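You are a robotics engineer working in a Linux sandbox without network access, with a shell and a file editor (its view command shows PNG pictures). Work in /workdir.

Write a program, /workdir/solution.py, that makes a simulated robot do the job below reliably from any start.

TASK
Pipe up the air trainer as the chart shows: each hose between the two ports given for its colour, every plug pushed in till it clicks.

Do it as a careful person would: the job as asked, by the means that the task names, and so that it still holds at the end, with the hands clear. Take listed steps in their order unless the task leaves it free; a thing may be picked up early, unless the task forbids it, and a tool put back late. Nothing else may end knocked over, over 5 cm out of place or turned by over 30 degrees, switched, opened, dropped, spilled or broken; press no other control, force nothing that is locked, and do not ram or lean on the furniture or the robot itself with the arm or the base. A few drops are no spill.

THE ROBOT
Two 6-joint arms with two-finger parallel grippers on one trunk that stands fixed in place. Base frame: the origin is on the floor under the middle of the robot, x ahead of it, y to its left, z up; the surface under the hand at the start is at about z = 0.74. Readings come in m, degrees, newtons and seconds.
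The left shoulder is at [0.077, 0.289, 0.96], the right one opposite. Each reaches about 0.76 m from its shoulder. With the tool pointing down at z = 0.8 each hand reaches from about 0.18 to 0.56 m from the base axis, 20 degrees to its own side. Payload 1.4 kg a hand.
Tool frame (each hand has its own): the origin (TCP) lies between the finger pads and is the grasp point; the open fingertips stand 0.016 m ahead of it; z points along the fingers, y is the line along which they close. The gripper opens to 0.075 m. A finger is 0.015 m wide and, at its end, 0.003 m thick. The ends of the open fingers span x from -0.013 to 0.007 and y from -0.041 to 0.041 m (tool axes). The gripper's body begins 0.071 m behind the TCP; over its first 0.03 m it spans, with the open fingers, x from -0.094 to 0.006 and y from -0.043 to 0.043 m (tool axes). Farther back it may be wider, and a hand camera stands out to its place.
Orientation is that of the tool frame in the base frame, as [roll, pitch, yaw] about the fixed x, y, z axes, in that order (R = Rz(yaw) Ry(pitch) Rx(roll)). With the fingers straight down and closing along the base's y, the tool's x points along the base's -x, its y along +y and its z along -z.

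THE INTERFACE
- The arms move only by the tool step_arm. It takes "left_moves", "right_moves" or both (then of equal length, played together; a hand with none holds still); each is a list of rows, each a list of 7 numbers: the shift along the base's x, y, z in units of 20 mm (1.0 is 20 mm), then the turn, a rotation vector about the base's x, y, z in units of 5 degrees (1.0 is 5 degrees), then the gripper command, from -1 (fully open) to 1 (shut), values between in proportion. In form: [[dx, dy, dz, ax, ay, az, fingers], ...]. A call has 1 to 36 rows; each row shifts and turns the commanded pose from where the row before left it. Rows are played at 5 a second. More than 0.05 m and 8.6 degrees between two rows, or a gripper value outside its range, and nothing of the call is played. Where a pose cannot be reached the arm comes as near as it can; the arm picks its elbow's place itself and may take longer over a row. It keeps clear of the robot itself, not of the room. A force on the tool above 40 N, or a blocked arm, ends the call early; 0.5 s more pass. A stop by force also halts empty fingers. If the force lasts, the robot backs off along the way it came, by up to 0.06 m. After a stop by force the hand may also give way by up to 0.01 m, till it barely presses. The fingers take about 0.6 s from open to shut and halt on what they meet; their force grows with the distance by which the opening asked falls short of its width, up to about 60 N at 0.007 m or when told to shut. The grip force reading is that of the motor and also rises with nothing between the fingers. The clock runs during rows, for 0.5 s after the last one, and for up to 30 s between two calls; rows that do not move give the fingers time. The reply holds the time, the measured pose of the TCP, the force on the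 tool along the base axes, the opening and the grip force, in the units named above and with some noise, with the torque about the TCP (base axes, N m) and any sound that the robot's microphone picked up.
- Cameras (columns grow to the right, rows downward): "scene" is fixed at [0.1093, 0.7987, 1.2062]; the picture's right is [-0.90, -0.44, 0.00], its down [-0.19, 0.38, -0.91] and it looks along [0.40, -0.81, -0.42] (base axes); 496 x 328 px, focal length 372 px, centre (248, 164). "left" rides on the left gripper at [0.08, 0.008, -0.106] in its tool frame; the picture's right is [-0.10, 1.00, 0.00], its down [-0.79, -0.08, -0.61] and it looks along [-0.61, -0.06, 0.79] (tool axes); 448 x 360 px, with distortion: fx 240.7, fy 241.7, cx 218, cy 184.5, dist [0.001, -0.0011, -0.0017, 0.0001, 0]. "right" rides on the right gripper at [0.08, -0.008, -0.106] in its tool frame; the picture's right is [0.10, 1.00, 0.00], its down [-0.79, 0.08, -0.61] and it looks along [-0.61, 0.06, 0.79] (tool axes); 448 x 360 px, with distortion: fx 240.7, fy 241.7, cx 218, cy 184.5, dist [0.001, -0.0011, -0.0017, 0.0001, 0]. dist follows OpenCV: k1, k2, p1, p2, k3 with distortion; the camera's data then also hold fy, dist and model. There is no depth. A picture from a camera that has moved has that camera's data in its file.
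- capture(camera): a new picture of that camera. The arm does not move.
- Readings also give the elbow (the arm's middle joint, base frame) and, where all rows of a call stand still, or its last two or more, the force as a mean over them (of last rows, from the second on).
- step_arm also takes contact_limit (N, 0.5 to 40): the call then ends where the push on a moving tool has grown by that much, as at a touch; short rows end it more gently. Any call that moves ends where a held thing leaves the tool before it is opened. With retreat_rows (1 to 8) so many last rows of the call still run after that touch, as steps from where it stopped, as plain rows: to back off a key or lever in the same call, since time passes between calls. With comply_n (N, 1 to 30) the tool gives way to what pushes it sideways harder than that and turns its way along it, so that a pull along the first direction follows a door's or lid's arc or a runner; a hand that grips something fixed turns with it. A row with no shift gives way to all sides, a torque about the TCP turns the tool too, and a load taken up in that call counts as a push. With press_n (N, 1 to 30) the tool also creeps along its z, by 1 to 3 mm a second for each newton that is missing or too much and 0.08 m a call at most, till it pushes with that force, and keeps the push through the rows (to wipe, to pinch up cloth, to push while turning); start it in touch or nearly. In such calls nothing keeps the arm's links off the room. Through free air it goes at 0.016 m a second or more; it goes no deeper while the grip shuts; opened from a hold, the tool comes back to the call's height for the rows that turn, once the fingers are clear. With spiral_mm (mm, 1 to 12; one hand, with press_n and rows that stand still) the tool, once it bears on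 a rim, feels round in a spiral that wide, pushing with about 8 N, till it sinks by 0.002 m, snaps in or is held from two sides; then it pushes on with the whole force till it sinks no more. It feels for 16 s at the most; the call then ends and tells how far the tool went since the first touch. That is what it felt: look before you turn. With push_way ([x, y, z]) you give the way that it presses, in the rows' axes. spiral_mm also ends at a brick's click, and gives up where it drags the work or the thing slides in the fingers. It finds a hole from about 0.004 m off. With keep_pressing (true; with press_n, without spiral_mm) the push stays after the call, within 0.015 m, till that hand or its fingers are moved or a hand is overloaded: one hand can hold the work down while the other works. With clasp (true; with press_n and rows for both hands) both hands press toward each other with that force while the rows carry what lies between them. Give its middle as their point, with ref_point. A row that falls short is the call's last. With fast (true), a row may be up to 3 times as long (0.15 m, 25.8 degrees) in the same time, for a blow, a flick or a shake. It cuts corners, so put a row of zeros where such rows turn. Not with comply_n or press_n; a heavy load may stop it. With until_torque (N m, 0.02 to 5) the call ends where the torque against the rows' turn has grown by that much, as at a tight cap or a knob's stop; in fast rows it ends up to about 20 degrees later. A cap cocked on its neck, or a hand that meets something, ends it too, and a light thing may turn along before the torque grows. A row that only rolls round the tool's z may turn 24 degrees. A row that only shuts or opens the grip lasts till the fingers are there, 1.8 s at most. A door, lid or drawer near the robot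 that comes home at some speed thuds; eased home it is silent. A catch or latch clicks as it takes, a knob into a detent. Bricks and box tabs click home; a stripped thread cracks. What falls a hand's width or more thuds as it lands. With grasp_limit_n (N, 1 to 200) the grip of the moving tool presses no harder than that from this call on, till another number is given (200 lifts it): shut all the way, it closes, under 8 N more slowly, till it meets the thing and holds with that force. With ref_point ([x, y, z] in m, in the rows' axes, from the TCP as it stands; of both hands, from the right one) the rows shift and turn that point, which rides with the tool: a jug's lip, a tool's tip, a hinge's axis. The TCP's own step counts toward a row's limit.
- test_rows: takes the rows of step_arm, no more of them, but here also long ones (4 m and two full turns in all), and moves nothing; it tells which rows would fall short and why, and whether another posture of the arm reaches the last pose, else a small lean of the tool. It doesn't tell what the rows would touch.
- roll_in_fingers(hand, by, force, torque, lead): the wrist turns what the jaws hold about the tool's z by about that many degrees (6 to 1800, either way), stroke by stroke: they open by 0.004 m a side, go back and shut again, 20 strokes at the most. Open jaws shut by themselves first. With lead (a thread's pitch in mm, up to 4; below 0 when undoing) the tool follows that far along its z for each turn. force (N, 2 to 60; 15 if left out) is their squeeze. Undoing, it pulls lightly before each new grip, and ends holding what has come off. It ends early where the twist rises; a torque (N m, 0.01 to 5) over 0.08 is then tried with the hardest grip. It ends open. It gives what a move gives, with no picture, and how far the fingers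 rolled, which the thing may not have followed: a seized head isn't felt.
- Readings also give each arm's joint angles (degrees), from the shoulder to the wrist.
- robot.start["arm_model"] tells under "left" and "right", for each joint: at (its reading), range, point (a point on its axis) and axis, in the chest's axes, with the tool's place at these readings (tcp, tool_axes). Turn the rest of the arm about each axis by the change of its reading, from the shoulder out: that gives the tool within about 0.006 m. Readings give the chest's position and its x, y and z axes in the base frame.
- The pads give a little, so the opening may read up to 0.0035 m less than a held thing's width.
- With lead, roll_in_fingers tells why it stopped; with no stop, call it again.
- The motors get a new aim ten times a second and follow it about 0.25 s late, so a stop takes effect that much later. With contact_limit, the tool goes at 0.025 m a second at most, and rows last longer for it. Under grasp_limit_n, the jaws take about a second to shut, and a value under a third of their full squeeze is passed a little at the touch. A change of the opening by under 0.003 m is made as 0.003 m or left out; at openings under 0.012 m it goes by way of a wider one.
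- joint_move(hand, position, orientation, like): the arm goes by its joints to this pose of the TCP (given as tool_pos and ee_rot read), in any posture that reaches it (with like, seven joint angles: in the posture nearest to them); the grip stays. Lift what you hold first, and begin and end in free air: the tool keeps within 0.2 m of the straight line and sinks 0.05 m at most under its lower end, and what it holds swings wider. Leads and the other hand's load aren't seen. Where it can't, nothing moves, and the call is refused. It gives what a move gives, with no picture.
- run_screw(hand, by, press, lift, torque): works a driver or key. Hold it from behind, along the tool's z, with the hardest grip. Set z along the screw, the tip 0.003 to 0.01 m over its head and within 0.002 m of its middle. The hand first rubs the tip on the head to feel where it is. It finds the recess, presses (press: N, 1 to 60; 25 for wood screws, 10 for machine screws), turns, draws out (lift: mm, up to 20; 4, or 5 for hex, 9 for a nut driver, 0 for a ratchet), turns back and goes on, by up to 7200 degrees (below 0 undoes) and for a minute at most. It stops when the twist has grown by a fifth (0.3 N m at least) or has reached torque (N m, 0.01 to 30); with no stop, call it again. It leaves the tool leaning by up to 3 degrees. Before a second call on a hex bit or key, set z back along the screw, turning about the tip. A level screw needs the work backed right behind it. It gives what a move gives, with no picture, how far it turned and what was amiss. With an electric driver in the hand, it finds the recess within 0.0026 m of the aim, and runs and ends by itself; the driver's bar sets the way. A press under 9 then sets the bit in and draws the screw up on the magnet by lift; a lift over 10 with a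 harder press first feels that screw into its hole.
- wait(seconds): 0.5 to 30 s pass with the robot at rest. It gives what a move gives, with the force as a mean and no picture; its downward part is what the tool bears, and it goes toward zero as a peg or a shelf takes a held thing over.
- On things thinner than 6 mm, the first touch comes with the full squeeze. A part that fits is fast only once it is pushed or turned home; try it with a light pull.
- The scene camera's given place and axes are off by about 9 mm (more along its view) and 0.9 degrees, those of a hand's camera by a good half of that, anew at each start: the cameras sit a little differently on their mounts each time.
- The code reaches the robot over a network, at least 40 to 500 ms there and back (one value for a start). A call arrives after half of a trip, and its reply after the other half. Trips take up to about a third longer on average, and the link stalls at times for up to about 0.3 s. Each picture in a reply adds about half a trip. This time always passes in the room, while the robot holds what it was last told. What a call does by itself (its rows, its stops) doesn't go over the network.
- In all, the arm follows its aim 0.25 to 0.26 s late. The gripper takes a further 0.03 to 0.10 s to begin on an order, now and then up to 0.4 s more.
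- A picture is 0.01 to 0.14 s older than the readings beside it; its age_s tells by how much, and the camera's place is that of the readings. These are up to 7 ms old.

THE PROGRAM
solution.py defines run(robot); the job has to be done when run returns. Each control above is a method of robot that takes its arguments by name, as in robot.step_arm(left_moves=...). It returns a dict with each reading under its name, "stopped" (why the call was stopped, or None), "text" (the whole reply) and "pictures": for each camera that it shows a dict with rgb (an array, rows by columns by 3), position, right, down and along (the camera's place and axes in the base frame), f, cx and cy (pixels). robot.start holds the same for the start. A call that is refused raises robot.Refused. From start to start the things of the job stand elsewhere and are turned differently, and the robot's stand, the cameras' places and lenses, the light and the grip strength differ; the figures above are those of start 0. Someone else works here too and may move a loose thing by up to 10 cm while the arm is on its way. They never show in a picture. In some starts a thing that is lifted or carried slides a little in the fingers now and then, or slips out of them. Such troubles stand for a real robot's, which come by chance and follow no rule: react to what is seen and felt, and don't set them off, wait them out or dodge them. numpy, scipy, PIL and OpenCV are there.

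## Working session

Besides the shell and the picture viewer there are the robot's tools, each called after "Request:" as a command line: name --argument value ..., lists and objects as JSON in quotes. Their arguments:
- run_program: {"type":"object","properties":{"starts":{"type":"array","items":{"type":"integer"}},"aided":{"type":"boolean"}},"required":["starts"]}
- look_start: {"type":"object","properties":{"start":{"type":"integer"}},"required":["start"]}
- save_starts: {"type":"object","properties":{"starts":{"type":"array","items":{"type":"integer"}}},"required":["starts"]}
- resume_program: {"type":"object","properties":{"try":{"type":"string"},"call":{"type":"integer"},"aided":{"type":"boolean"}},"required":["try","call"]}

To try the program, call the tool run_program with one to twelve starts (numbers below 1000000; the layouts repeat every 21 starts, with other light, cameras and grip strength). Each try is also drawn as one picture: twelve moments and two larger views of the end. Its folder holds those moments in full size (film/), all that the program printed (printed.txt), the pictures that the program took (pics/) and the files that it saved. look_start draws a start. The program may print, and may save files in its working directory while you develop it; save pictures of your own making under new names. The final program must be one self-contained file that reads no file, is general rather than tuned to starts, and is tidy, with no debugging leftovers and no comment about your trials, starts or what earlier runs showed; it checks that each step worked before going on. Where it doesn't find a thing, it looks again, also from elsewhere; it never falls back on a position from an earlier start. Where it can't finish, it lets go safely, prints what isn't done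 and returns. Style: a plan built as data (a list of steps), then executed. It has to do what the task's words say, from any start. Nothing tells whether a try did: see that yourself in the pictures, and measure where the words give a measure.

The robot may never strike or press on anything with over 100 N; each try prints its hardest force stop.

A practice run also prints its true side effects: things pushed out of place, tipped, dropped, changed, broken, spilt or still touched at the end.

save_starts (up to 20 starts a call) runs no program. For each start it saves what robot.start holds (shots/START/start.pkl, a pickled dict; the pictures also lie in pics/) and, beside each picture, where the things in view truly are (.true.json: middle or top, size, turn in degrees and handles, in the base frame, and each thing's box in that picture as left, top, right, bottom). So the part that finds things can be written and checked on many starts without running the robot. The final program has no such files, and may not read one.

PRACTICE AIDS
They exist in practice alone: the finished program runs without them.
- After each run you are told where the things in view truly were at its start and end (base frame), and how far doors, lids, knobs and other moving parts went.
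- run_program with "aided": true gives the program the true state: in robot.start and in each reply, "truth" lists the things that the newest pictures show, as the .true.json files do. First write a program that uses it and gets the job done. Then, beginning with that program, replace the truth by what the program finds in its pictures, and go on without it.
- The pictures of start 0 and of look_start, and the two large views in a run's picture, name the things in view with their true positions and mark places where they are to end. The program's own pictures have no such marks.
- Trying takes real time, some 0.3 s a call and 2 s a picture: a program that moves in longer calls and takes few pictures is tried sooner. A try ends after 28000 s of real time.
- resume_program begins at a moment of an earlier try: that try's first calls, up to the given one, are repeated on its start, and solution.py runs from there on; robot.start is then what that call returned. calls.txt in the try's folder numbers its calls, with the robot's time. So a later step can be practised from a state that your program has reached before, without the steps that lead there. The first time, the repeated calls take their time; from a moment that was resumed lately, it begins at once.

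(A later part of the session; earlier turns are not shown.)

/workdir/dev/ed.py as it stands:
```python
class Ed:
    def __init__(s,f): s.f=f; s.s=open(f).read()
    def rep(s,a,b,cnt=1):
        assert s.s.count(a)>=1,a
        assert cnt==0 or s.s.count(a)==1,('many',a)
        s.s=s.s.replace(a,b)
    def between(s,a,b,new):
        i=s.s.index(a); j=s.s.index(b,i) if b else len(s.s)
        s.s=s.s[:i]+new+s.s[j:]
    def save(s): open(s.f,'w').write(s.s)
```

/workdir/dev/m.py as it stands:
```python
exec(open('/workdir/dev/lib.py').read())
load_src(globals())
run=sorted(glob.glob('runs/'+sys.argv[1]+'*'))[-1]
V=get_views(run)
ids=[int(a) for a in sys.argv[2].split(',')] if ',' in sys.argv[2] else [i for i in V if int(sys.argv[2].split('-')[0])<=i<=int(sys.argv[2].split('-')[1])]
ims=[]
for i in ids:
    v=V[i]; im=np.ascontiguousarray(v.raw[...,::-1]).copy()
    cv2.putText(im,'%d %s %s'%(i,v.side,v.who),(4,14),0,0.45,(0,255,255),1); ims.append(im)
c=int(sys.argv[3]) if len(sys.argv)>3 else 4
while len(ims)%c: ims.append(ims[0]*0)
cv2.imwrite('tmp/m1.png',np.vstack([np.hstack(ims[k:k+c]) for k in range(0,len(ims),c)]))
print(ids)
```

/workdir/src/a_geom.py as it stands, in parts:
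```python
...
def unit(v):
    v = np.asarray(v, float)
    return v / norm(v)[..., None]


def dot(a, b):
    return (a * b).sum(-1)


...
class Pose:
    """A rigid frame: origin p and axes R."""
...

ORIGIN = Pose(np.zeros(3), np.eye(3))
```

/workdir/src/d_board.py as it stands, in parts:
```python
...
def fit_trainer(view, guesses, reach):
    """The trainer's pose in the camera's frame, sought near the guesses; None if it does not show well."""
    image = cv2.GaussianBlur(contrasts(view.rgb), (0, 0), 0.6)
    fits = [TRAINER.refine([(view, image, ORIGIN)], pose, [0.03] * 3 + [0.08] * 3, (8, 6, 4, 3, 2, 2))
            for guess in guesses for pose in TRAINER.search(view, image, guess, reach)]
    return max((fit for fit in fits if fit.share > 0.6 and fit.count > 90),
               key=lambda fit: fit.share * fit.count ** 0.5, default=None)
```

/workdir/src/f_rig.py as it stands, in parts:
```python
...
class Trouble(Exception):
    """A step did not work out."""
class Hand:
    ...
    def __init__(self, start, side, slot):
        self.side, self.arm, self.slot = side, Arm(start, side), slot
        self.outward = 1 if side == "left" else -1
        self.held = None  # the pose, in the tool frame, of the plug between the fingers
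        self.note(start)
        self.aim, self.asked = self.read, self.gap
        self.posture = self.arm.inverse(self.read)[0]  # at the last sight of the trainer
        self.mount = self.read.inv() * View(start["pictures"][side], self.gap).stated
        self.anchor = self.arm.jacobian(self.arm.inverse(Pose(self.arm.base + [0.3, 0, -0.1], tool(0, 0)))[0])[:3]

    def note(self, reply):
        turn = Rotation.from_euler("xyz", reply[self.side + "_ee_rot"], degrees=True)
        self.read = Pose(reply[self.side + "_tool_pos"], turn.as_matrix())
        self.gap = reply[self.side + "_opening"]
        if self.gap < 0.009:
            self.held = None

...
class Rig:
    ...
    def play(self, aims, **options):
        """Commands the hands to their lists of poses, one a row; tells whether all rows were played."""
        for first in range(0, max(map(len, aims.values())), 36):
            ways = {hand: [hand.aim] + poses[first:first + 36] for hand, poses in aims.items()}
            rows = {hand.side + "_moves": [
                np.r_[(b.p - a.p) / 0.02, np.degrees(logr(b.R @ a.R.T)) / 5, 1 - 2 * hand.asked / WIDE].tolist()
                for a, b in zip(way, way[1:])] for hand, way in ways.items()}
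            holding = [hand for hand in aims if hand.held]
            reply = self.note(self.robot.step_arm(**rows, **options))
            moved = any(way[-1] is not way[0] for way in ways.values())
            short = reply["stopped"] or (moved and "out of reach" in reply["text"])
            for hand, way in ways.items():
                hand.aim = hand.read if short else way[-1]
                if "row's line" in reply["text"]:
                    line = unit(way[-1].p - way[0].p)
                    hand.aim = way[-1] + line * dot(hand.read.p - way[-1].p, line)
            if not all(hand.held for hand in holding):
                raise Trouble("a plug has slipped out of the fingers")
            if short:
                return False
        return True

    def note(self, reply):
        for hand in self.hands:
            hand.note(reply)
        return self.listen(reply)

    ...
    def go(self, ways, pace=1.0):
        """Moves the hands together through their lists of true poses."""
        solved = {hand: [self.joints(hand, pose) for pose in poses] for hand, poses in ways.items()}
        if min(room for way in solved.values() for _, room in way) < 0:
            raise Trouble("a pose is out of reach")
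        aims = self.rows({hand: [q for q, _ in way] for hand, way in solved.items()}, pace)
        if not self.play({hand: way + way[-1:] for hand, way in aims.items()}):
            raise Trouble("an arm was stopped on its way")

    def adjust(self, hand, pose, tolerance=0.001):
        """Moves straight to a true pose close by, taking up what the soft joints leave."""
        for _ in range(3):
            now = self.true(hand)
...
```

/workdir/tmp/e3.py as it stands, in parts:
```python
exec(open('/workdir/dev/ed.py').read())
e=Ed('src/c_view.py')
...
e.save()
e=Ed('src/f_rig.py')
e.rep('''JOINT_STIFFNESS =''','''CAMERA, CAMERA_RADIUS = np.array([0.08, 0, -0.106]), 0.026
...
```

```bash
cd /workdir && awk '$1>=451 && $1<=522' runs/026_start5259/trace.txt | cut -c1-220; python3 dev/m.py 026_start5259 461-480 4; N=24 python3 dev/takes.py 026 022
```

```text
451 704s < press_home  = None  <580 -90 812 t0> <474 -85 812 t2>
451 704s > fetch green
451 704s > pick_up green
453 708s   sight left 0.98 98 ok [-0.2, 2.3, -0.6] [-0.7 -0.1 -0.7] left [0.1, -1.7, 2.4] [-0.8  0.   0.4]
457 714s      touch_down [416.0, 268.6, 757.5] F [-1.2, 0.6, 1.0] <408 272 747 t90> <390 219 747 t90>
458 716s < close_on [left green] = None L(409 270 747 t90 a80 g12.9) <408 271 747 t90> <390 219 747 t90>
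460 726s < pick_up  = None L(426 319 1124 t99 a80 g13.0) <422 319 1123 t99> <391 264 878 t26>
460 726s < fetch  = None L(426 319 1124 t99 a80 g13.0) <422 319 1123 t99> <391 264 878 t26>
460 726s > hand_over green
461 732s > take_hanging right green
463 735s   sight right 0.85 387 ok [0.1, 0.8, -1.0] [-0.1  0.  -0.2] left [0.0, 0.3, -0.6] [-0.  0.  0.]
465 737s < at_rest [right green] =  L(419 15 1126 t98 a80 g12.9) <419 16 1123 t99> <360 8 878 t24>
467 740s   sight right 0.82 738 ok [2.1, -1.3, -0.6] [ 0.1  0.7 -0. ] left [0.5, -0.1, -0.1] [-0.  -0.  -0.1]
469 742s < at_rest [right green] =  L(419 15 1126 t98 a80 g12.9) <419 16 1124 t99> <360 7 879 t24>
469 742s   hose [379.0, -0.1, 994.3] [-42.0, -4.0, 0.0]
469 742s < side_grasp [right] = [P(351 8 856 az-16 el25) P(366 -4 887 az106 el65)] L(419 15 1126 t98 a80 g12.9) <419 16 1124 t99> <360 7 879 t24>
472 747s   sight right 0.78 299 ok [-2.6, 0.2, 0.1] [ 0.5 -0.3 -0. ] left [0.0, -0.2, 0.4] [-0.  -0.1 -0. ]
474 749s < at_rest [right green] =  L(419 15 1127 t98 a80 g12.9) <419 16 1124 t99> <360 7 879 t24>
479 758s X close_on the fingers missed the green plug L(419 15 1127 t98 a80 g12.9) <419 16 1124 t99> <356 17 880 t29>
479 758s X take_hanging the fingers missed the green plug L(419 15 1127 t98 a80 g12.9) <419 16 1124 t99> <356 17 880 t29>
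479 758s X hand_over the fingers missed the green plug L(419 15 1127 t98 a80 g12.9) <419 16 1124 t99> <356 17 880 t29>
479 758s > hand_over green
482 766s > take_hanging right green
484 769s   sight right 0.83 393 ok [2.0, 1.6, -2.0] [-0.  -0.3  0.3] left [0.6, 1.2, -0.8] [ 0.1 -0.   0. ]
486 771s < at_rest [right green] =  L(420 0 1131 t99 a80 g12.9) <420 -1 1129 t99> <361 5 884 t26>
488 774s   sight right 0.82 737 ok [0.6, -0.6, -1.2] [ 0.2  0.7 -0.2] left [0.4, 0.0, -0.1] [ 0. -0. -0.]
490 776s < at_rest [right green] =  L(420 0 1131 t99 a80 g12.9) <420 -1 1129 t99> <361 5 884 t26>
490 776s   hose [377.0, -5.9, 999.4] [-40.0, 6.0, 0.0]
490 776s < side_grasp [right] = [P(354 9 860 az-32 el23) P(365 -7 892 az95 el66)] L(420 0 1131 t99 a80 g12.9) <420 -1 1129 t99> <361 5 884 t26>
493 781s   sight right 0.82 367 ok [-1.0, 0.2, -0.0] [ 0.4 -0.1 -0. ] left [-0.1, 0.3, -0.2] [ 0.1  0.  -0. ]
495 783s < at_rest [right green] =  L(420 0 1131 t99 a80 g12.9) <420 -1 1129 t99> <361 5 884 t26>
500 791s X close_on the fingers missed the green plug L(421 0 1131 t99 a80 g12.9) <420 -1 1129 t99> <363 12 885 t27>
500 791s X take_hanging the fingers missed the green plug L(421 0 1131 t99 a80 g12.9) <420 -1 1129 t99> <363 12 885 t27>
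500 791s X hand_over the fingers missed the green plug L(421 0 1131 t99 a80 g12.9) <420 -1 1129 t99> <363 12 885 t27>
500 791s > hand_over green
503 800s > take_hanging right green
505 803s   sight right 0.84 396 ok [1.2, 1.7, -1.3] [ 0.  -0.6  0.1] left [0.4, 0.9, -1.3] [-0.  -0.1  0.1]
507 805s < at_rest [right green] =  L(413 26 1125 t99 a80 g12.9) <413 27 1122 t100> <357 5 876 t26>
509 808s   sight right 0.80 728 ok [0.3, -1.2, -0.9] [ 0.2  0.8 -0.1] left [0.1, -0.2, -0.1] [-0.  0. -0.]
511 810s < at_rest [right green] =  L(413 26 1125 t99 a80 g12.9) <413 27 1122 t100> <358 5 877 t26>
511 810s   hose [376.9, 0.3, 991.8] [-38.0, -12.0, 0.0]
511 810s < side_grasp [right] = [P(349 5 853 az-10 el24) P(364 -5 885 az110 el68)] L(413 26 1125 t99 a80 g12.9) <413 27 1122 t100> <358 5 877 t26>
514 815s   sight right 0.80 280 ok [-2.4, 0.7, -0.3] [ 0.5 -0.1 -0.1] left [0.3, -0.0, 0.1] [ 0.  -0.1 -0.1]
516 817s < at_rest [right green] =  L(413 27 1125 t99 a80 g12.9) <412 27 1123 t100> <357 5 877 t26>
520 824s X close_on the fingers missed the green plug L(413 27 1126 t99 a80 g12.9) <412 27 1123 t100> <362 15 878 t26>
520 824s X take_hanging the fingers missed the green plug L(413 27 1126 t99 a80 g12.9) <412 27 1123 t100> <362 15 878 t26>
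520 824s X hand_over the fingers missed the green plug L(413 27 1126 t99 a80 g12.9) <412 27 1123 t100> <362 15 878 t26>
520 824s > hand_over green
[463, 465, 467, 469, 472, 474]
026_start5259     35 l tilt 11 a58 palm  17 aside   4  moved  0.6  0.8 -0.2  err -1.3 -2.3  2.5
026_start6313    493 r tilt  6 a66 palm  17 aside  -7  moved  0.0  0.0  0.0  err -3.6  3.7 -0.5
026_start5259    469 r tilt 25 a54 palm  17 aside  69  moved 10.1  3.4 -1.9  err  nan  nan  nan
022_start1181    436 r tilt 16 a53 palm  17 aside  -9  moved  0.0  0.0  0.0  err  0.1  1.3  1.1
026_start5259    534 r tilt 26 a53 palm  17 aside  66  moved  9.2 -0.8 -0.6  err  nan  nan  nan
022_start753     208 l tilt 21 a58 palm  18 aside  41  moved  3.2 -1.6  2.9  err -2.5 -2.8  2.0
022_start753     468 r tilt  9 a63 palm  18 aside  -8  moved -0.5 -0.7  2.1  err -1.9  2.3  0.4
026_start43       40 l tilt 11 a59 palm  18 aside   7  moved  0.5  2.2 -0.3  err  0.1 -1.4  0.1
022_start1181    172 r tilt  3 a54 palm  19 aside  -6  moved  0.6 -0.8 -0.0  err  0.0 -0.1  1.0
022_start860     467 r tilt  6 a67 palm  19 aside  -5  moved  0.0  0.0  0.0  err -1.3  1.4  1.2
022_start860     224 l tilt 21 a54 palm  19 aside  41  moved  3.1  0.3  3.0  err  2.3 -2.6  4.1
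026_start5259    555 r tilt 24 a53 palm  19 aside  67  moved  5.5 -1.9 -0.1  err  nan  nan  nan
026_start49      177 r tilt  4 a55 palm  19 aside  -5  moved -1.4 -0.0  0.0  err -7.8  0.6  1.2
026_start647      35 l tilt 11 a58 palm  19 aside   5  moved -0.1  1.4  0.0  err -0.9 -1.5  2.2
026_start45      211 l tilt 18 a58 palm  19 aside  38  moved  5.7 -1.3  3.8  err  3.7 -2.8  2.1
022_start326     458 r tilt  9 a66 palm  19 aside  -4  moved -0.1  0.1 -1.0  err -0.9  3.5  3.6
022_start1287    194 r tilt  4 a58 palm  19 aside -10  moved -0.4  2.2  0.1  err -3.6  4.7  3.2
026_start647     178 l tilt 22 a66 palm  19 aside  65  moved  0.6 -2.0  0.8  err -1.7 -4.2  0.7
022_start326     179 r tilt  4 a54 palm  19 aside  -6  moved  0.5  2.2  0.1  err -3.2  4.0 -0.7
022_start860     179 r tilt  5 a54 palm  19 aside  -8  moved  0.6  0.8  0.1  err -1.4 -0.2  0.0
026_start647     448 r tilt  6 a66 palm  19 aside  -0  moved  0.0  0.0  0.0  err -0.3  2.2  0.2
022_start1287     45 l tilt  9 a63 palm  19 aside   5  moved -0.3  1.4 -0.0  err -1.2 -2.3  3.4
026_start5259    177 r tilt  3 a62 palm  19 aside  -4  moved  0.0  0.0  0.0  err -1.5  3.8  0.2
022_start860      36 l tilt 12 a58 palm  19 aside   5  moved  0.3  2.2 -0.1  err -0.4  0.6  2.1
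152
[-7.8 -4.1 -2.8 -1.6 -0.5  2.2  4.4]
```

View /workdir/tmp/m1.png

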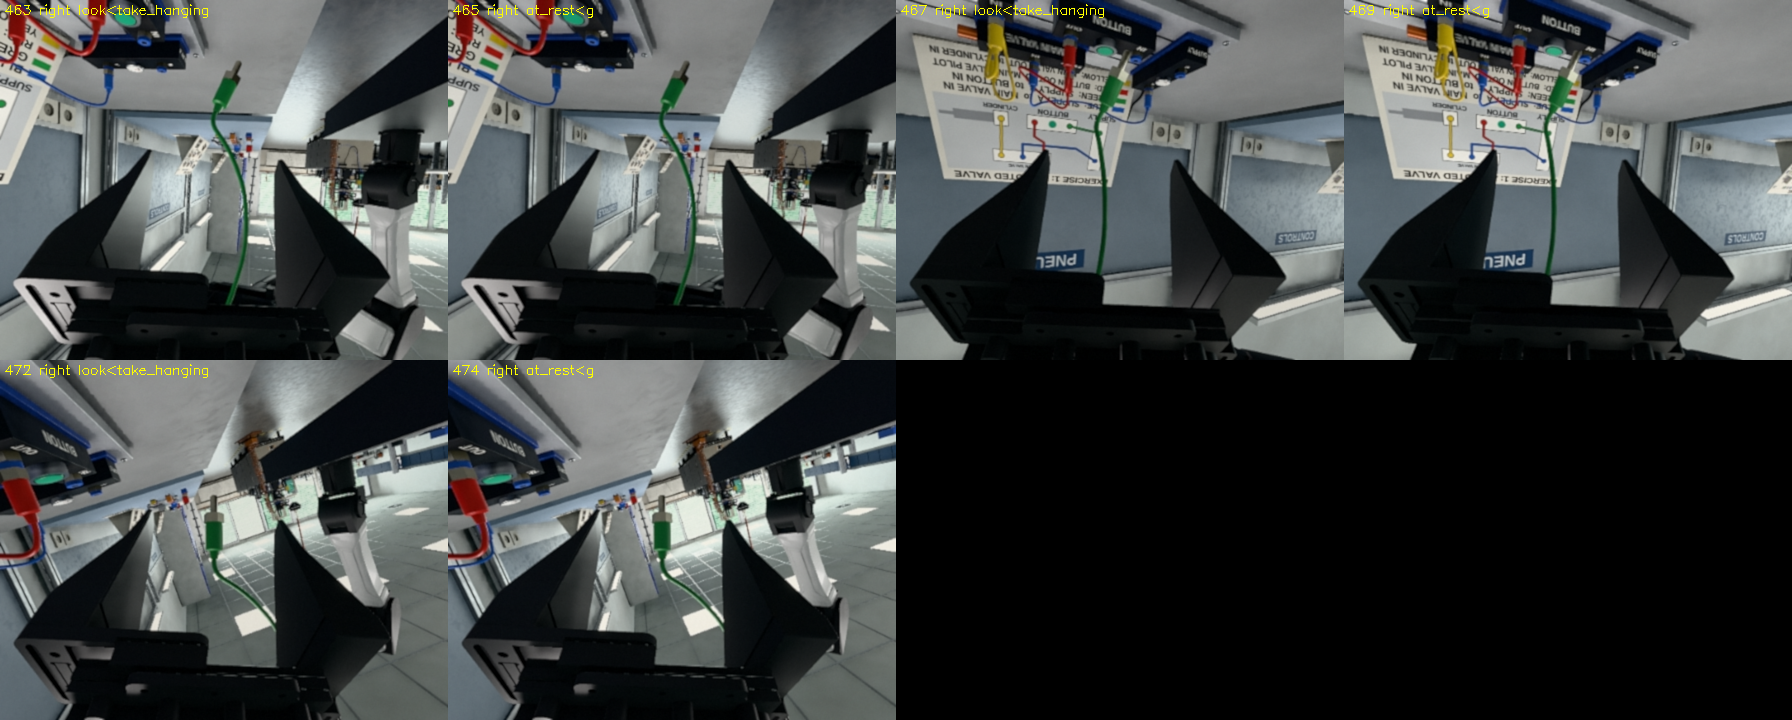

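```bash
cd /workdir && cat dev/feel.py; python3 dev/feel.py 026 | cut -c1-230 | head -150
```

```text
import sys,glob,re,numpy as np
P={"supply A": (45, 170), "supply B": (-45, 170), "button IN": (-55, 85), "button OUT": (-55, -5),"cylinder IN": (-55, -85), "main valve PILOT": (50, 20), "main valve IN": (50, -35),"main valve OUT": (50, -90)}
for f in sorted(sum((glob.glob('/workdir/runs/%s*/trace.txt'%a) for a in sys.argv[1:]),[])):
    print(f.split('/')[-2]); seq=[]
    for l in open(f):
        m=re.search(r'< approach \[(\w+) (.*?)\] = (\S+)',l)
        if m: side,port,az=m.group(1),m.group(2),np.radians(float(m.group(3))); fw=np.array([np.cos(az),np.sin(az)]); sw=np.array([-fw[1],fw[0]])
        if '< line_up' in l: seq=[]
        m=re.search(r'< tip_offset .*? = (\[.*?\])',l)
        if m and re.search(side[0].upper()+r'\((\S+) (\S+) (\S+)',l):
            t=np.array(eval(m.group(1))); T=np.array([[float(x) for x in g] for g in re.findall(r'<(\S+) (\S+) (\S+) t',l)])
            ports=np.array([[530+P[port][0],y+P[port][1]] for y in (-50,0,50,100)])
            b=np.array([float(x) for x in re.search(side[0].upper()+r'\((\S+) (\S+) (\S+)',l).groups()])
            tr=T[np.linalg.norm(T-b,axis=1).argmin()][:2] if len(T) else b[:2]; d=tr-ports; d=d[np.linalg.norm(d,axis=1).argmin()]
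            k=np.linalg.norm(T-b,axis=1).argmin() if len(T) else 0; tilt=(re.findall(r'<\S+ \S+ \S+ t(\d+)',l)+['0'])[k]
            seq.append('%4.1f,%4.1f%s(%2.0f,%2.0f%s)'%(t[:2]@fw,t[:2]@sw,'v' if t[2]<-1.2 else '^' if t[2]>1.5 else ' ',d@fw,d@sw,' t'+tilt if int(tilt)>4 else ''))
        if '< feel_in' in l: print('  %4s %s %-6s %s'%(l.split()[0],side[0],port[-6:],'T' if 'True' in l else 'F'),' '.join(seq))
026_start1075
    84 l  PILOT T -5.0, 0.7 (-5, 0) -2.8, 4.0 (-3, 3) -1.3, 0.5 (-1,-0)  0.0, 0.2v(-1,-1)  0.7, 0.6v( 1,-1)
   128 r on OUT T -5.4, 0.3^(-4, 1) -1.5,-0.3 (-1, 1)  0.9,-0.8v( 1, 0)  0.8,-0.7v( 1, 0)
   254 r lve IN T -5.0, 1.5^(-6, 2) -2.3,-4.2 (-4,-4) -2.3,-3.5 (-3,-2) -2.9,-1.8 (-4,-1) -2.4,-1.3 (-4, 1) -0.7,-0.8 (-3, 1)  1.8,-0.7v( 1, 1)
   329 l pply A T -4.6, 0.4^(-4, 0) -0.5, 0.6v( 0, 0) -0.4, 0.6v( 0, 0)
   426 r ve OUT T -4.5, 1.1^(-3, 2) -0.5,-0.9v( 1, 1) -0.3,-0.9v( 1, 1)
   451 l der IN T -5.0, 0.2^(-6,-1) -0.3, 2.5 (-1, 2)  1.1, 0.5v( 0, 0)
   480 l der IN F -10.1, 0.2^(-11,-0) -13.6, 1.0v(-14, 0)
   498 l der IN T  0.6,-0.2^(-1,-1)  1.0, 0.6v( 0, 0)
   597 r ton IN T -6.2, 0.1^(-4, 1) -2.9, 2.2 (-2, 3) -2.8,-0.7v(-1,-0) -2.6,-0.7v( 0, 0)
   623 l pply B T -3.9,-1.1^(-5,-2) -1.3, 2.6 (-3, 2) -0.2, 0.2v(-2,-1)  0.5, 0.5v(-1,-1)
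026_start113
    98 l  PILOT T -4.3, 1.0^(-6,-0)  0.1, 3.7 (-3, 2)  0.8, 1.7 (-2, 0)  1.5, 0.5 (-2,-1)  3.4, 0.8v( 1,-1)  3.7, 0.9v( 1,-1)
   146 r on OUT T -5.1,-0.8^(-7,-1) -2.7,-2.1 (-5,-1) -1.9,-0.5 (-4, 0)  0.2, 1.0 (-2, 1)  1.9,-0.3v( 0, 0)
   259 r lve IN T -4.6,-0.6^(-7, 0) -1.3,-3.7 (-4,-3) -1.1,-3.2 (-4,-2) -1.6,-1.3 (-4, 0) -0.3,-1.6 (-3,-0)  2.8,-0.4v( 0, 1)
   301 l pply A T -3.5,-0.6^(-4,-1) -0.6, 4.1 (-1, 3) -0.1, 0.4 (-1,-1)  1.0, 0.7v( 0, 0)  1.1, 0.8v( 1,-1)
   401 r ve OUT T -4.2,-0.7^(-6, 0) -1.0,-3.3 (-3,-3) -0.8,-3.5 (-3,-3) -0.7,-1.9 (-3,-2)  1.5,-0.3v(-1, 1)  1.7,-0.3v(-1, 1)
   438 l der IN T -4.6,-0.3^(-6,-1) -1.1,-0.9 (-2,-2)  1.0, 0.7v( 0, 0)
   522 r ton IN T -4.4,-0.6^(-4,-0) -2.7, 0.7 (-3, 1) -0.0,-0.4v( 0, 0)
   567 l pply B T -4.8,-0.0^(-5,-0) -1.0, 3.5 (-2, 2)  0.2, 0.3 (-0,-1)  0.5, 0.6 ( 1,-1)  1.3, 0.7v( 1,-1)  1.1, 0.7v( 1,-1)
026_start2101
    84 l  PILOT T -4.4, 0.1^(-1,-0) -1.5, 3.5 ( 1, 3) -1.8, 2.1 ( 1, 1) -3.8, 0.5v(-1,-1)
   117 r on OUT T -4.5,-0.8^(-3,-0 t5) -3.2,-0.3v(-2, 1 t5)
   216 r lve IN T -5.5, 0.9 (-6, 1) -5.8,-0.2 (-6, 1) -2.9,-2.2 (-4,-1) -1.9,-2.4 (-2,-2) -3.1,-0.4 (-4, 1) -0.6,-0.2 (-1, 1)  0.8,-0.4v( 1, 0)
   298 l pply A T -3.8, 0.1^(-4,-0)  0.1, 3.3 (-1, 2)  0.5, 0.4v( 0, 0)  0.5, 0.4v( 1,-1)
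   402 r ve OUT F -3.9, 0.3^(-4, 1) -1.1, 0.1 (-1, 0) -0.2,-0.3v(-1, 1)  1.2,-0.0 ( 1, 1)  1.1,-0.1 ( 1, 1)  1.2,-0.0 ( 1,-0)  1.4,-0.0 ( 1,-0)  1.5,-0.1 ( 1,-0)  2.0, 0.0 ( 1,-0)  2.5, 0.0 ( 3,-1)
   415 r ve OUT T -8.7, 0.9^(-9, 1) -9.9, 3.1v(-9, 3)
   441 r ve OUT T -0.4, 1.0 (-1, 2)  1.2,-0.4v( 1,-0)
   486 l der IN T -5.0, 1.2^(-4, 1) -1.7,-1.5 (-1,-2) -0.7, 0.5v( 0, 0)
   574 r ton IN T -5.9,-0.9^(-7,-1) -5.1, 1.2 (-7, 2) -1.8, 1.5 (-3, 3)  0.7, 1.6 (-1, 2)  1.9,-0.3v( 1, 0)
   613 l pply B T -6.1,-0.3^(-3,-1) -2.6, 0.4v( 0, 0) -2.6, 0.4v( 0, 0)
026_start220
    92 l  PILOT T -5.1, 0.5^(-3,-0) -1.6, 0.3v( 0, 0) -1.5, 0.4v( 0, 0)
   130 r on OUT T -4.9, 0.2^(-5, 0) -3.5,-0.9 (-3,-1)  0.4,-0.0v( 0, 0)
   256 r lve IN T -4.9,-0.2^(-4, 0) -2.0,-3.6 (-2,-3) -1.1,-3.3 (-2,-3) -1.8,-0.7 (-2, 0)  0.6, 0.1v( 0, 1)  0.8, 0.0v( 1, 0)
   290 l pply A T -5.2,-1.2 ( 1,-2) -4.9, 0.3v( 1,-0)
   398 r ve OUT F -3.9,-0.4^(-3,-1) -0.8,-0.5 (-2,-3)  2.0,-1.0 ( 1,-4)  3.2,-1.4 ( 3,-4)  5.8,-1.1 ( 6,-4)
   410 r ve OUT F -10.9,-3.5^(-8,-4) -18.2, 3.5v(-15, 3)
   435 r ve OUT T  1.8,-1.4^( 3,-2)  4.1,-1.5 ( 4,-3)  6.9,-0.4 ( 8,-1)  8.6,-0.1 ( 9,-2)  4.8, 8.2v( 8, 8)
   464 r ve OUT F -5.8,-1.1^(-4,-1) -1.9,-1.2 (-2,-2) -0.6,-1.2 (-0,-4)  1.9,-0.3 ( 2,-3)  4.6,-0.9 ( 4,-3)
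   483 r ve OUT F -5.4,-1.3^(-3,-2) -0.8, 0.1 (-1,-3)  0.7,-1.2 ( 0,-4)  3.1,-1.9 ( 3,-5)  5.7,-0.7 ( 5,-4)
   502 r ve OUT F -10.4,-0.6^(-8,-1) -5.6,-0.0 (-6,-4) -3.4,-1.1 (-4,-5) -1.9,-2.5 (-2,-6) -1.0,-1.1 (-2,-5)
   514 r ve OUT T -1.1,-0.3^( 1,-0) -0.1, 2.1v( 1,-1)
   604 l der IN T -4.8,-0.2 (-5, 0) -1.2,-2.1 (-2,-3) -0.2,-0.2 (-1,-1)  0.6, 0.1 ( 0, 0)  1.4, 0.1v( 1, 1)
026_start3157
    85 l  PILOT T -3.8, 1.5^(-1, 1) -1.5, 3.1 (-1, 2) -0.3, 3.5 (-0, 3) -1.9,-0.2 (-1,-1) -1.3, 0.1v( 1,-1)
   122 r on OUT T -5.8, 0.1^(-4, 1) -3.9,-0.6 (-3,-0) -1.7,-0.6v(-1, 1)
   253 r lve IN T -4.0, 0.1^(-3, 1) -2.8,-2.6 (-1,-2) -2.5,-2.5 (-1,-2) -3.2,-1.3 (-2, 0) -1.1,-0.4v(-0, 1) -1.0,-0.7v( 1, 1)
   290 l pply A T -2.9, 2.1^( 2, 2) -5.9, 0.2v( 0, 0)
   383 r ve OUT T -5.1, 0.9^(-4, 1) -5.4,-2.5 (-3,-2) -5.8,-2.4 (-4,-1) -5.7,-1.5 (-4,-0) -3.6, 0.5 (-2, 1) -1.5, 0.0 (-1, 1) -1.0,-0.6v( 1, 1)
   421 l der IN T -4.4, 0.8^(-6, 1) -3.5, 0.7 (-4, 1) -1.2, 1.7 (-2, 1)  0.2, 0.2v( 0, 0)
   516 r ton IN T -4.5, 0.8^(-5, 2) -2.0, 2.2 (-2, 2) -1.2, 2.3 (-2, 3) -0.8, 1.8 (-1, 2)  0.0,-0.6v(-1,-1)  0.1,-0.5v( 0, 0)
   555 l pply B T -4.3,-0.5^(-4,-0) -1.1, 0.2v( 0, 0) -0.9, 0.2v( 0, 0)
026_start43
    84 l  PILOT T -3.6, 0.9^(-2, 1) -1.3, 3.3 (-0, 3) -0.8, 3.0 ( 1, 2) -1.9, 0.3v( 0, 0)
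   118 r on OUT T -5.0,-0.9^(-4,-0) -2.3,-0.2v(-2, 1) -2.1,-0.3v(-1,-0)
   210 r lve IN T -5.2,-0.1^(-4, 0) -0.5,-3.0 (-1,-3) -0.1,-3.3 (-1,-3) -0.2,-0.4v(-0, 1) -0.2,-0.4v(-0, 1)
   256 l pply A T -1.6, 3.1^(-1, 3) -1.9, 2.4 (-1, 2) -1.6, 2.1 (-1, 2) -0.9,-0.3 (-0,-1) -0.5, 0.3v( 1,-1)
   353 r ve OUT T -5.3,-1.2^(-5,-1) -1.9,-1.9 (-2,-2) -1.3,-2.2 (-2,-1)  0.3,-0.5v(-1, 1)
   386 r ve OUT F -11.3, 1.4^(-11, 2) -14.0, 0.7v(-13, 1)
   402 r ve OUT T -1.7,-0.2^(-1, 0)  0.4,-0.4v( 0, 0)
   481 l der IN T -4.0,-0.1^(-5, 0) -0.0, 1.1 (-1, 0)  1.7, 0.2v( 0, 0)  1.9, 0.1v( 1,-1)
   568 r ton IN T -5.0,-1.8^(-6,-2) -2.7, 4.5 (-3, 5) -1.3, 2.9 (-2, 3) -0.9, 1.1 (-2, 1) -0.6,-0.8 (-1,-1)  1.8,-0.3v( 1,-1)
   604 l pply B T -3.8,-0.0^( 1,-0) -5.3, 0.3v( 1, 1)
026_start434
    90 l  PILOT T -4.7, 0.0^(-4,-0) -0.8, 3.9 (-1, 3) -0.4, 3.9 (-1, 3)  0.0, 3.2 (-0, 3) -0.8,-0.5 (-1,-1)  0.0,-0.1v( 0,-1)
   129 r on OUT T -4.0,-0.9^(-7,-1) -1.7,-1.4 (-5,-1)  1.3,-0.3 (-1,-0)  2.4,-0.4v( 0, 0)  2.6,-0.3v( 0, 0)
   280 r lve IN T -5.1, 0.7 (-6, 1) -2.0,-2.5 (-3,-2) -1.9,-2.4 (-4,-1) -2.5,-1.1 (-3,-0) -1.3, 0.2 (-3, 1)  1.0,-0.3v( 0, 0)
   322 l pply A T -5.3,-2.1 (-7,-2) -5.2, 1.0 (-6, 1) -3.9, 1.1 (-6, 0) -0.2,-0.3v(-2,-1)  0.4,-0.0v(-1, 0)
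   432 r ve OUT T -4.6,-0.5^(-6, 0) -2.1,-3.0 (-3,-3) -1.3,-3.7 (-3,-3)  0.3,-0.2v(-1, 1)  0.5,-0.3v(-1, 1)
   465 l der IN T -5.0, 0.6^(-5, 0) -1.9,-1.8 (-2,-2) -0.1,-0.1v( 0, 0)
   503 l der IN T -9.5,-0.9^(-8,-1 t5) -7.4, 2.0 (-6, 2 t5) -7.0, 0.1 (-6, 0 t5) -4.4,-0.0v(-4,-0 t5) -3.1,-0.0v(-2,-0 t5)
   536 l der IN T -0.0,-0.5^( 3,-0 t8)  4.4, 1.6v( 7, 1 t8)  5.1, 0.6v( 7, 0 t8)
   638 r ton IN T -5.0,-0.7 (-3,-0) -3.5,-0.3v(-1,-0)
   673 l pply B T -4.0, 0.1^(-3, 0) -1.9,-0.0v(-1,-1)
026_start45
    92 l  PILOT T -5.0,-0.5^(-5, 0) -1.5, 1.7 (-2, 2)  1.0, 0.2v( 0, 0)
   132 r on OUT T -6.2, 0.2 (-1, 1) -6.4,-0.3v(-1,-0) -6.1,-0.3v(-1, 1)
   230 r lve IN T -7.0,-0.2^(-5,-0) -2.9,-3.5 (-2,-2) -0.6,-0.7v(-0, 1)
   275 l pply A F -4.3, 0.4^( 2, 1) -5.1, 0.2 ( 1, 1) -5.0, 0.2 ( 1, 1) -4.2, 0.3 ( 2, 1) -1.1, 0.2 ( 4, 1 t7)  1.7, 0.4v( 6, 1 t11)  3.0, 0.3v( 7, 1 t13)  6.8, 0.4v(10, 1 t20)
   290 l pply A F -9.8, 0.9^(-7, 1 t20) -11.8,-2.1v(-9,-2 t21)
   319 l pply A T  0.6,-0.1^( 4,-0 t20)  4.5, 0.0 ( 8, 0 t20)  5.1, 0.3v( 8, 0 t20)  5.1, 0.3v( 9, 1 t21)  5.4, 0.3v( 9, 1 t21)  7.3, 0.3v(10, 1 t25)  9.3, 0.4v(11, 0 t30)
026_start49
    92 l  PILOT T -5.6,-1.4 (-6,-2) -2.1, 6.3 (-3, 6) -2.8, 2.0 (-3, 1) -0.3, 0.3 (-1,-1)  0.4, 0.4v( 1,-1)
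   125 r on OUT T -2.6, 0.9^(-2, 1) -2.1,-0.6v(-1,-1)
   214 r lve IN T -5.3,-0.5^(-9, 0) -7.0, 4.6v(-11, 4)
   241 r lve IN F -11.5, 1.5^(-15, 3) -14.5,-0.1v(-18,-0)
   259 r lve IN T  0.0, 2.3^(-4, 2)  3.8,-0.6v( 0, 0)  3.7,-0.5v( 0, 0)
   310 l pply A T -5.9,-1.0 (-7,-2) -4.2, 2.8 (-6, 2) -3.5, 2.8 (-5, 3) -4.4, 0.5 (-5,-0) -3.0,-0.2 (-4,-1)  0.4,-0.2 (-1,-1)  1.8, 0.6v( 1,-1)
   415 r ve OUT T -8.6, 2.1 (-10, 3) -9.0, 0.7v(-9, 2) -8.7,-0.5v(-9,-1) -10.5,-0.0v(-10,-0 t5)
   465 r ve OUT T -4.9, 0.2^(-3, 1) -2.3,-0.8v( 0, 0)
   496 l der IN T -3.9,-0.7^(-4,-1) -0.0, 0.4v( 0, 0)
   590 r ton IN T -5.3,-1.4^(-5,-1) -0.8, 2.6 (-0, 3)  0.1, 2.4 ( 1, 2) -0.0, 1.8 ( 1, 2)  0.5,-0.5v( 1,-1)  0.5,-0.5v( 1, 0)
   636 l pply B T -4.1,-1.0^(-3,-1) -0.8, 0.4 ( 0, 0) -0.3, 0.5v( 1,-0)
026_start5259
    95 l  PILOT T -4.8, 0.2^(-6,-1) -0.8, 3.2 (-2, 3) -1.5, 2.7 (-2, 2) -1.3, 1.3 (-2, 0)  0.7, 0.1v(-1,-1)  1.2, 0.3v( 1,-1)
   133 r on OUT T -4.9,-0.2^(-2, 1) -3.8,-0.2v(-1,-0) -3.1,-0.4v(-1, 1)
   245 r lve IN T -3.0, 0.3^(-4, 1) -1.3,-4.3 (-2,-4) -1.0,-4.3 (-1,-3) -0.4,-0.4v(-0, 1) -1.4,-0.9v(-0, 1)
   290 l pply A T -3.0, 1.4^(-3, 1) -0.8, 3.3 (-1, 3) -0.2, 3.1 (-1, 2)  0.3, 2.5 ( 0, 1)  0.2, 0.3v(-1,-1)  0.5, 0.3v(-0,-1)  0.6, 0.4v( 1,-1)
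   393 r ve OUT T -4.3, 1.2^(-3, 2) -3.1,-1.8 (-2,-1) -1.7,-2.7 (-1,-2) -1.6,-2.5 (-0,-1) -1.3,-0.4v(-1, 1)
   430 l der IN T -5.1,-1.2^(-5,-1) -2.4, 1.4 (-3, 1)  0.3, 0.2v( 0, 0)  0.5, 0.2v( 0, 0)
026_start6313
    97 l  PILOT T -3.9,-0.3^(-4,-1) -0.6, 3.4 (-1, 3)  0.3, 3.0 (-0, 3)  0.5,-0.4 ( 0,-1)  0.9, 0.0v( 1,-1)
   133 r on OUT T -5.0,-0.9^(-6,-0) -1.4,-1.2 (-2,-1)  0.5,-0.3v( 0, 0)
   252 r lve IN T -4.6,-0.8 (-6,-0) -3.1,-3.1 (-4,-3) -3.7,-2.5 (-5,-2) -4.2,-1.5 (-5,-0) -2.7,-1.8 (-5,-1) -0.5,-0.5 (-3, 1)  2.1,-0.3v( 1, 1)
   305 l pply A T -4.6,-1.0^(-4,-1 t5) -0.7, 3.8 (-0, 4) -0.7, 3.0 (-1, 2) -0.8, 1.7 (-1, 1)  1.6,-0.1 ( 1,-2 t5)  1.7, 0.2v( 2,-1 t5)  1.7, 0.2v( 2,-1 t5)
   404 r ve OUT T -6.3,-1.5^(-7,-2) -3.5,-2.3 (-5,-2) -3.2,-2.2 (-4,-1) -3.4,-1.3 (-4,-0) -2.7,-0.7 (-4, 0)  0.8,-0.4v(-1, 1)
   445 l der IN T -5.1, 0.4^(-4, 1) -1.9, 2.2 (-1, 2) -1.1, 0.0v(-1,-1) -0.8, 0.1v( 0, 0)
   546 r ton IN T -5.1,-1.9^(-4,-2) -2.3,-1.8 (-2,-1) -0.5,-0.3v( 0, 0)
   576 r ton IN F -10.8,-0.4 (-9,-0) -13.1, 0.2v(-11, 0)
   601 r ton IN F -0.0,-0.8 ( 1,-1) -0.4,-0.0v( 1, 1) -0.3,-0.0v( 1, 1)  1.0,-0.1v( 2, 1)  2.9,-0.2v( 3, 0 t6)  6.1,-0.3v( 6, 0 t10) 10.0,-0.5v( 7, 1 t16)
   617 r ton IN T -6.5, 0.8^(-10, 1 t15) -8.9,-1.0v(-11,-1 t17)
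   649 r ton IN F -5.3,-2.2 (-8,-2 t16) -11.1, 0.9v(-14, 1 t18)
   668 r ton IN F -10.2,-0.0 (-13,-0 t16) -12.3,-1.3v(-15,-1 t18)
   687 r ton IN T -1.5,-0.3 (-4,-0 t16) -2.7, 3.8v(-5, 4 t18)
   716 r ton IN T -7.9,-0.9 (-11,-1 t16) -10.1,-0.5v(-13, 0 t17)
   750 r ton IN T -4.1,-1.4^(-7,-1 t16) -6.8, 2.5v(-9, 3 t17)
   883 r ton IN T -4.7,-1.5^(-3,-2) -0.8,-0.3v( 1, 0)
   922 l pply B T -4.7, 0.1^(-1, 0) -4.0, 0.1v( 0, 0)
026_start647
    79 l  PILOT T -5.0, 0.6^(-4, 0) -1.1, 3.8 (-1, 3) -0.6, 2.4 (-0, 1) -1.2, 0.1 (-1,-1) -0.8, 0.3v(-1,-1)
   119 r on OUT T -5.0,-0.5^(-6,-0) -2.0,-1.0 (-3,-1)  0.4,-0.2 (-1, 1)  1.5,-0.2v( 1, 1)
   195 r lve IN T -5.2,-0.2^(-3, 1) -2.3,-0.4v( 0, 0)
   261 l pply A T -6.6, 0.4 (-8,-0) -4.7,-0.4 (-6,-1) -1.9, 1.0 (-3, 0)  0.2, 0.1 (-1,-1)  2.3, 0.6v( 1,-1)  2.5, 0.5v( 1,-0)
   374 r ve OUT T -6.7, 1.1 (-5, 1) -3.4,-3.8 (-2,-4) -4.5,-2.2 (-3,-2) -4.5, 0.5 (-4, 1) -2.3, 0.3 (-1, 0) -1.6,-0.1v(-1, 1)
   410 l der IN T -4.1, 1.4^(-5, 1) -1.3,-4.8 (-1,-5) -0.2, 0.1v(-1, 0)  0.6, 0.2v( 0, 0)
   488 r ton IN T -5.9, 0.3^(-4, 0) -3.0,-0.1 (-1, 1) -2.0,-0.2v( 0, 0)
   528 l pply B T -5.3,-0.4^(-4,-1) -2.2, 0.1 (-1, 0) -1.4, 0.4v(-1,-1) -1.3, 0.3v( 0, 0)
```

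```bash
cd /workdir && cat > dev/e10.py <<'E'
exec(open('dev/ed.py').read())
e=Ed('src/d_board.py')
e.rep('''    return max((fit for fit in fits if fit.share > 0.6 and fit.count > 90),
''','''    return max((fit for fit in fits if fit.share + min(fit.count, 400) / 3000 > 0.64 and fit.count > 90),
''')
e.save()

e=Ed('src/a_geom.py')
e.rep('''


ORIGIN = Pose(np.zeros(3), np.eye(3))
''','''

ORIGIN = Pose(np.zeros(3), np.eye(3))

''')
e.save()

e=Ed('src/f_rig.py')
e.rep('''        self.aim, self.asked = self.read, self.gap
''','''        self.aim, self.asked = self.read, self.gap  # the commanded pose and opening
        self.astray = False  # after a stop the commanded pose is not well known till the hand has moved in free air
''')
e.between('''            moved = any(way[-1]''','''    def note(self, reply):
        for hand''','''            touched = "row's line" in reply["text"]
            short = reply["stopped"] or "out of reach" in reply["text"]
            for hand in self.hands:
                way = ways.get(hand)
                if way and touched:
                    line = unit(way[-1].p - way[0].p)
                    hand.aim = way[-1] + line * dot(hand.read.p - way[-1].p, line)
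                elif short and not touched and (way or reply["stopped"]):
                    hand.aim, hand.astray = hand.read, True
                elif way:
                    hand.aim = way[-1]
            if not all(hand.held for hand in holding):
                raise Trouble("a plug has slipped out of the fingers")
            if short:
                return False
        return True

''')
e.rep('''            raise Trouble("an arm was stopped on its way")
''','''            raise Trouble("an arm was stopped on its way")
        for hand in ways:
            if hand.astray:
                hand.aim, hand.astray = hand.read, False
''')
e.save()
E
python3 dev/e10.py; grep -n "def play" -A28 src/f_rig.py; python3 - <<'E'
import pickle,glob,collections,re
c=collections.Counter()
for f in sorted(glob.glob('/workdir/runs/02[126]*/log.pkl')):
    L=pickle.load(open(f,'rb'))
    for i,(n,kw,r) in enumerate(L):
        for l in r.get('text','').split('\n'):
            if 'out of reach' in l:
                mv={k[0]:round(sum(abs(x) for row in v for x in row[:6]),2) for k,v in kw.items() if k.endswith('moves')}
                print(f.split('/')[-2],i,mv,l[:12],l[58:200])
E
```

```text
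112:    def play(self, aims, **options):
113-        """Commands the hands to their lists of poses, one a row; tells whether all rows were played."""
114-        for first in range(0, max(map(len, aims.values())), 36):
115-            ways = {hand: [hand.aim] + poses[first:first + 36] for hand, poses in aims.items()}
116-            rows = {hand.side + "_moves": [
117-                np.r_[(b.p - a.p) / 0.02, np.degrees(logr(b.R @ a.R.T)) / 5, 1 - 2 * hand.asked / WIDE].tolist()
118-                for a, b in zip(way, way[1:])] for hand, way in ways.items()}
119-            holding = [hand for hand in aims if hand.held]
120-            reply = self.note(self.robot.step_arm(**rows, **options))
121-            touched = "row's line" in reply["text"]
122-            short = reply["stopped"] or "out of reach" in reply["text"]
123-            for hand in self.hands:
124-                way = ways.get(hand)
125-                if way and touched:
126-                    line = unit(way[-1].p - way[0].p)
127-                    hand.aim = way[-1] + line * dot(hand.read.p - way[-1].p, line)
128-                elif short and not touched and (way or reply["stopped"]):
129-                    hand.aim, hand.astray = hand.read, True
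130-                elif way:
131-                    hand.aim = way[-1]
132-            if not all(hand.held for hand in holding):
133-                raise Trouble("a plug has slipped out of the fingers")
134-            if short:
135-                return False
136-        return True
137-
138-    def note(self, reply):
139-        for hand in self.hands:
140-            hand.note(reply)
021_start22 522 {'r': 0.0} right hand o  row 1 (row 1: the arm can't take that pose from this posture; short by 0.0 m and 3.0 degrees)
022_start1287 285 {'r': 0.0} right hand o  row 1 (row 1: the arm can't take that pose from this posture; short by 0.0 m and 3.0 degrees)
022_start860 204 {'l': 10.9} left hand ou row 4 (row 4: the arm would meet the robot's body; short by 0.007 m and 2.0 degrees)
022_start860 359 {'r': 9.25} right hand o  row 4 (row 4: the arm would meet the robot's body; short by 0.009 m and 2.0 degrees)
026_start2101 251 {'r': 0.0} right hand o  row 1 (row 1: the arm can't take that pose from this posture; short by 0.0 m and 3.0 degrees)
026_start2101 472 {'r': 0.0} right hand o  row 1 (row 1: the arm can't take that pose from this posture; short by 0.0 m and 4.0 degrees)
026_start3157 278 {'r': 0.0} right hand o  row 1 (row 1: the arm can't take that pose from this posture; short by 0.0 m and 4.0 degrees)
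026_start3157 541 {'r': 0.0} right hand o  row 1 (row 1: the arm can't take that pose from this posture; short by 0.0 m and 3.0 degrees)
026_start3157 576 {'l': 0.0} left hand ou row 1 (row 1: the arm can't take that pose from this posture; short by 0.0 m and 3.0 degrees)
026_start3157 591 {'l': 0.0} left hand ou row 1 (row 1: the arm can't take that pose from this posture; short by 0.0 m and 3.0 degrees)
026_start43 236 {'r': 0.0} right hand o  row 1 (row 1: the arm can't take that pose from this posture; short by 0.0 m and 4.0 degrees)
026_start43 467 {'r': 0.0} right hand o  row 1 (row 1: the arm can't take that pose from this posture; short by 0.0 m and 4.0 degrees)
026_start49 286 {'r': 0.0} right hand o  row 1 (row 1: the arm can't take that pose from this posture; short by 0.0 m and 4.0 degrees)
026_start49 620 {'r': 0.0} right hand o  row 1 (row 1: the arm can't take that pose from this posture; short by 0.0 m and 3.0 degrees)
026_start5259 566 {'l': 16.25} left hand ou row 9 (row 9: the arm would meet the other arm; short by 0.015 m and 0.0 degrees)
```

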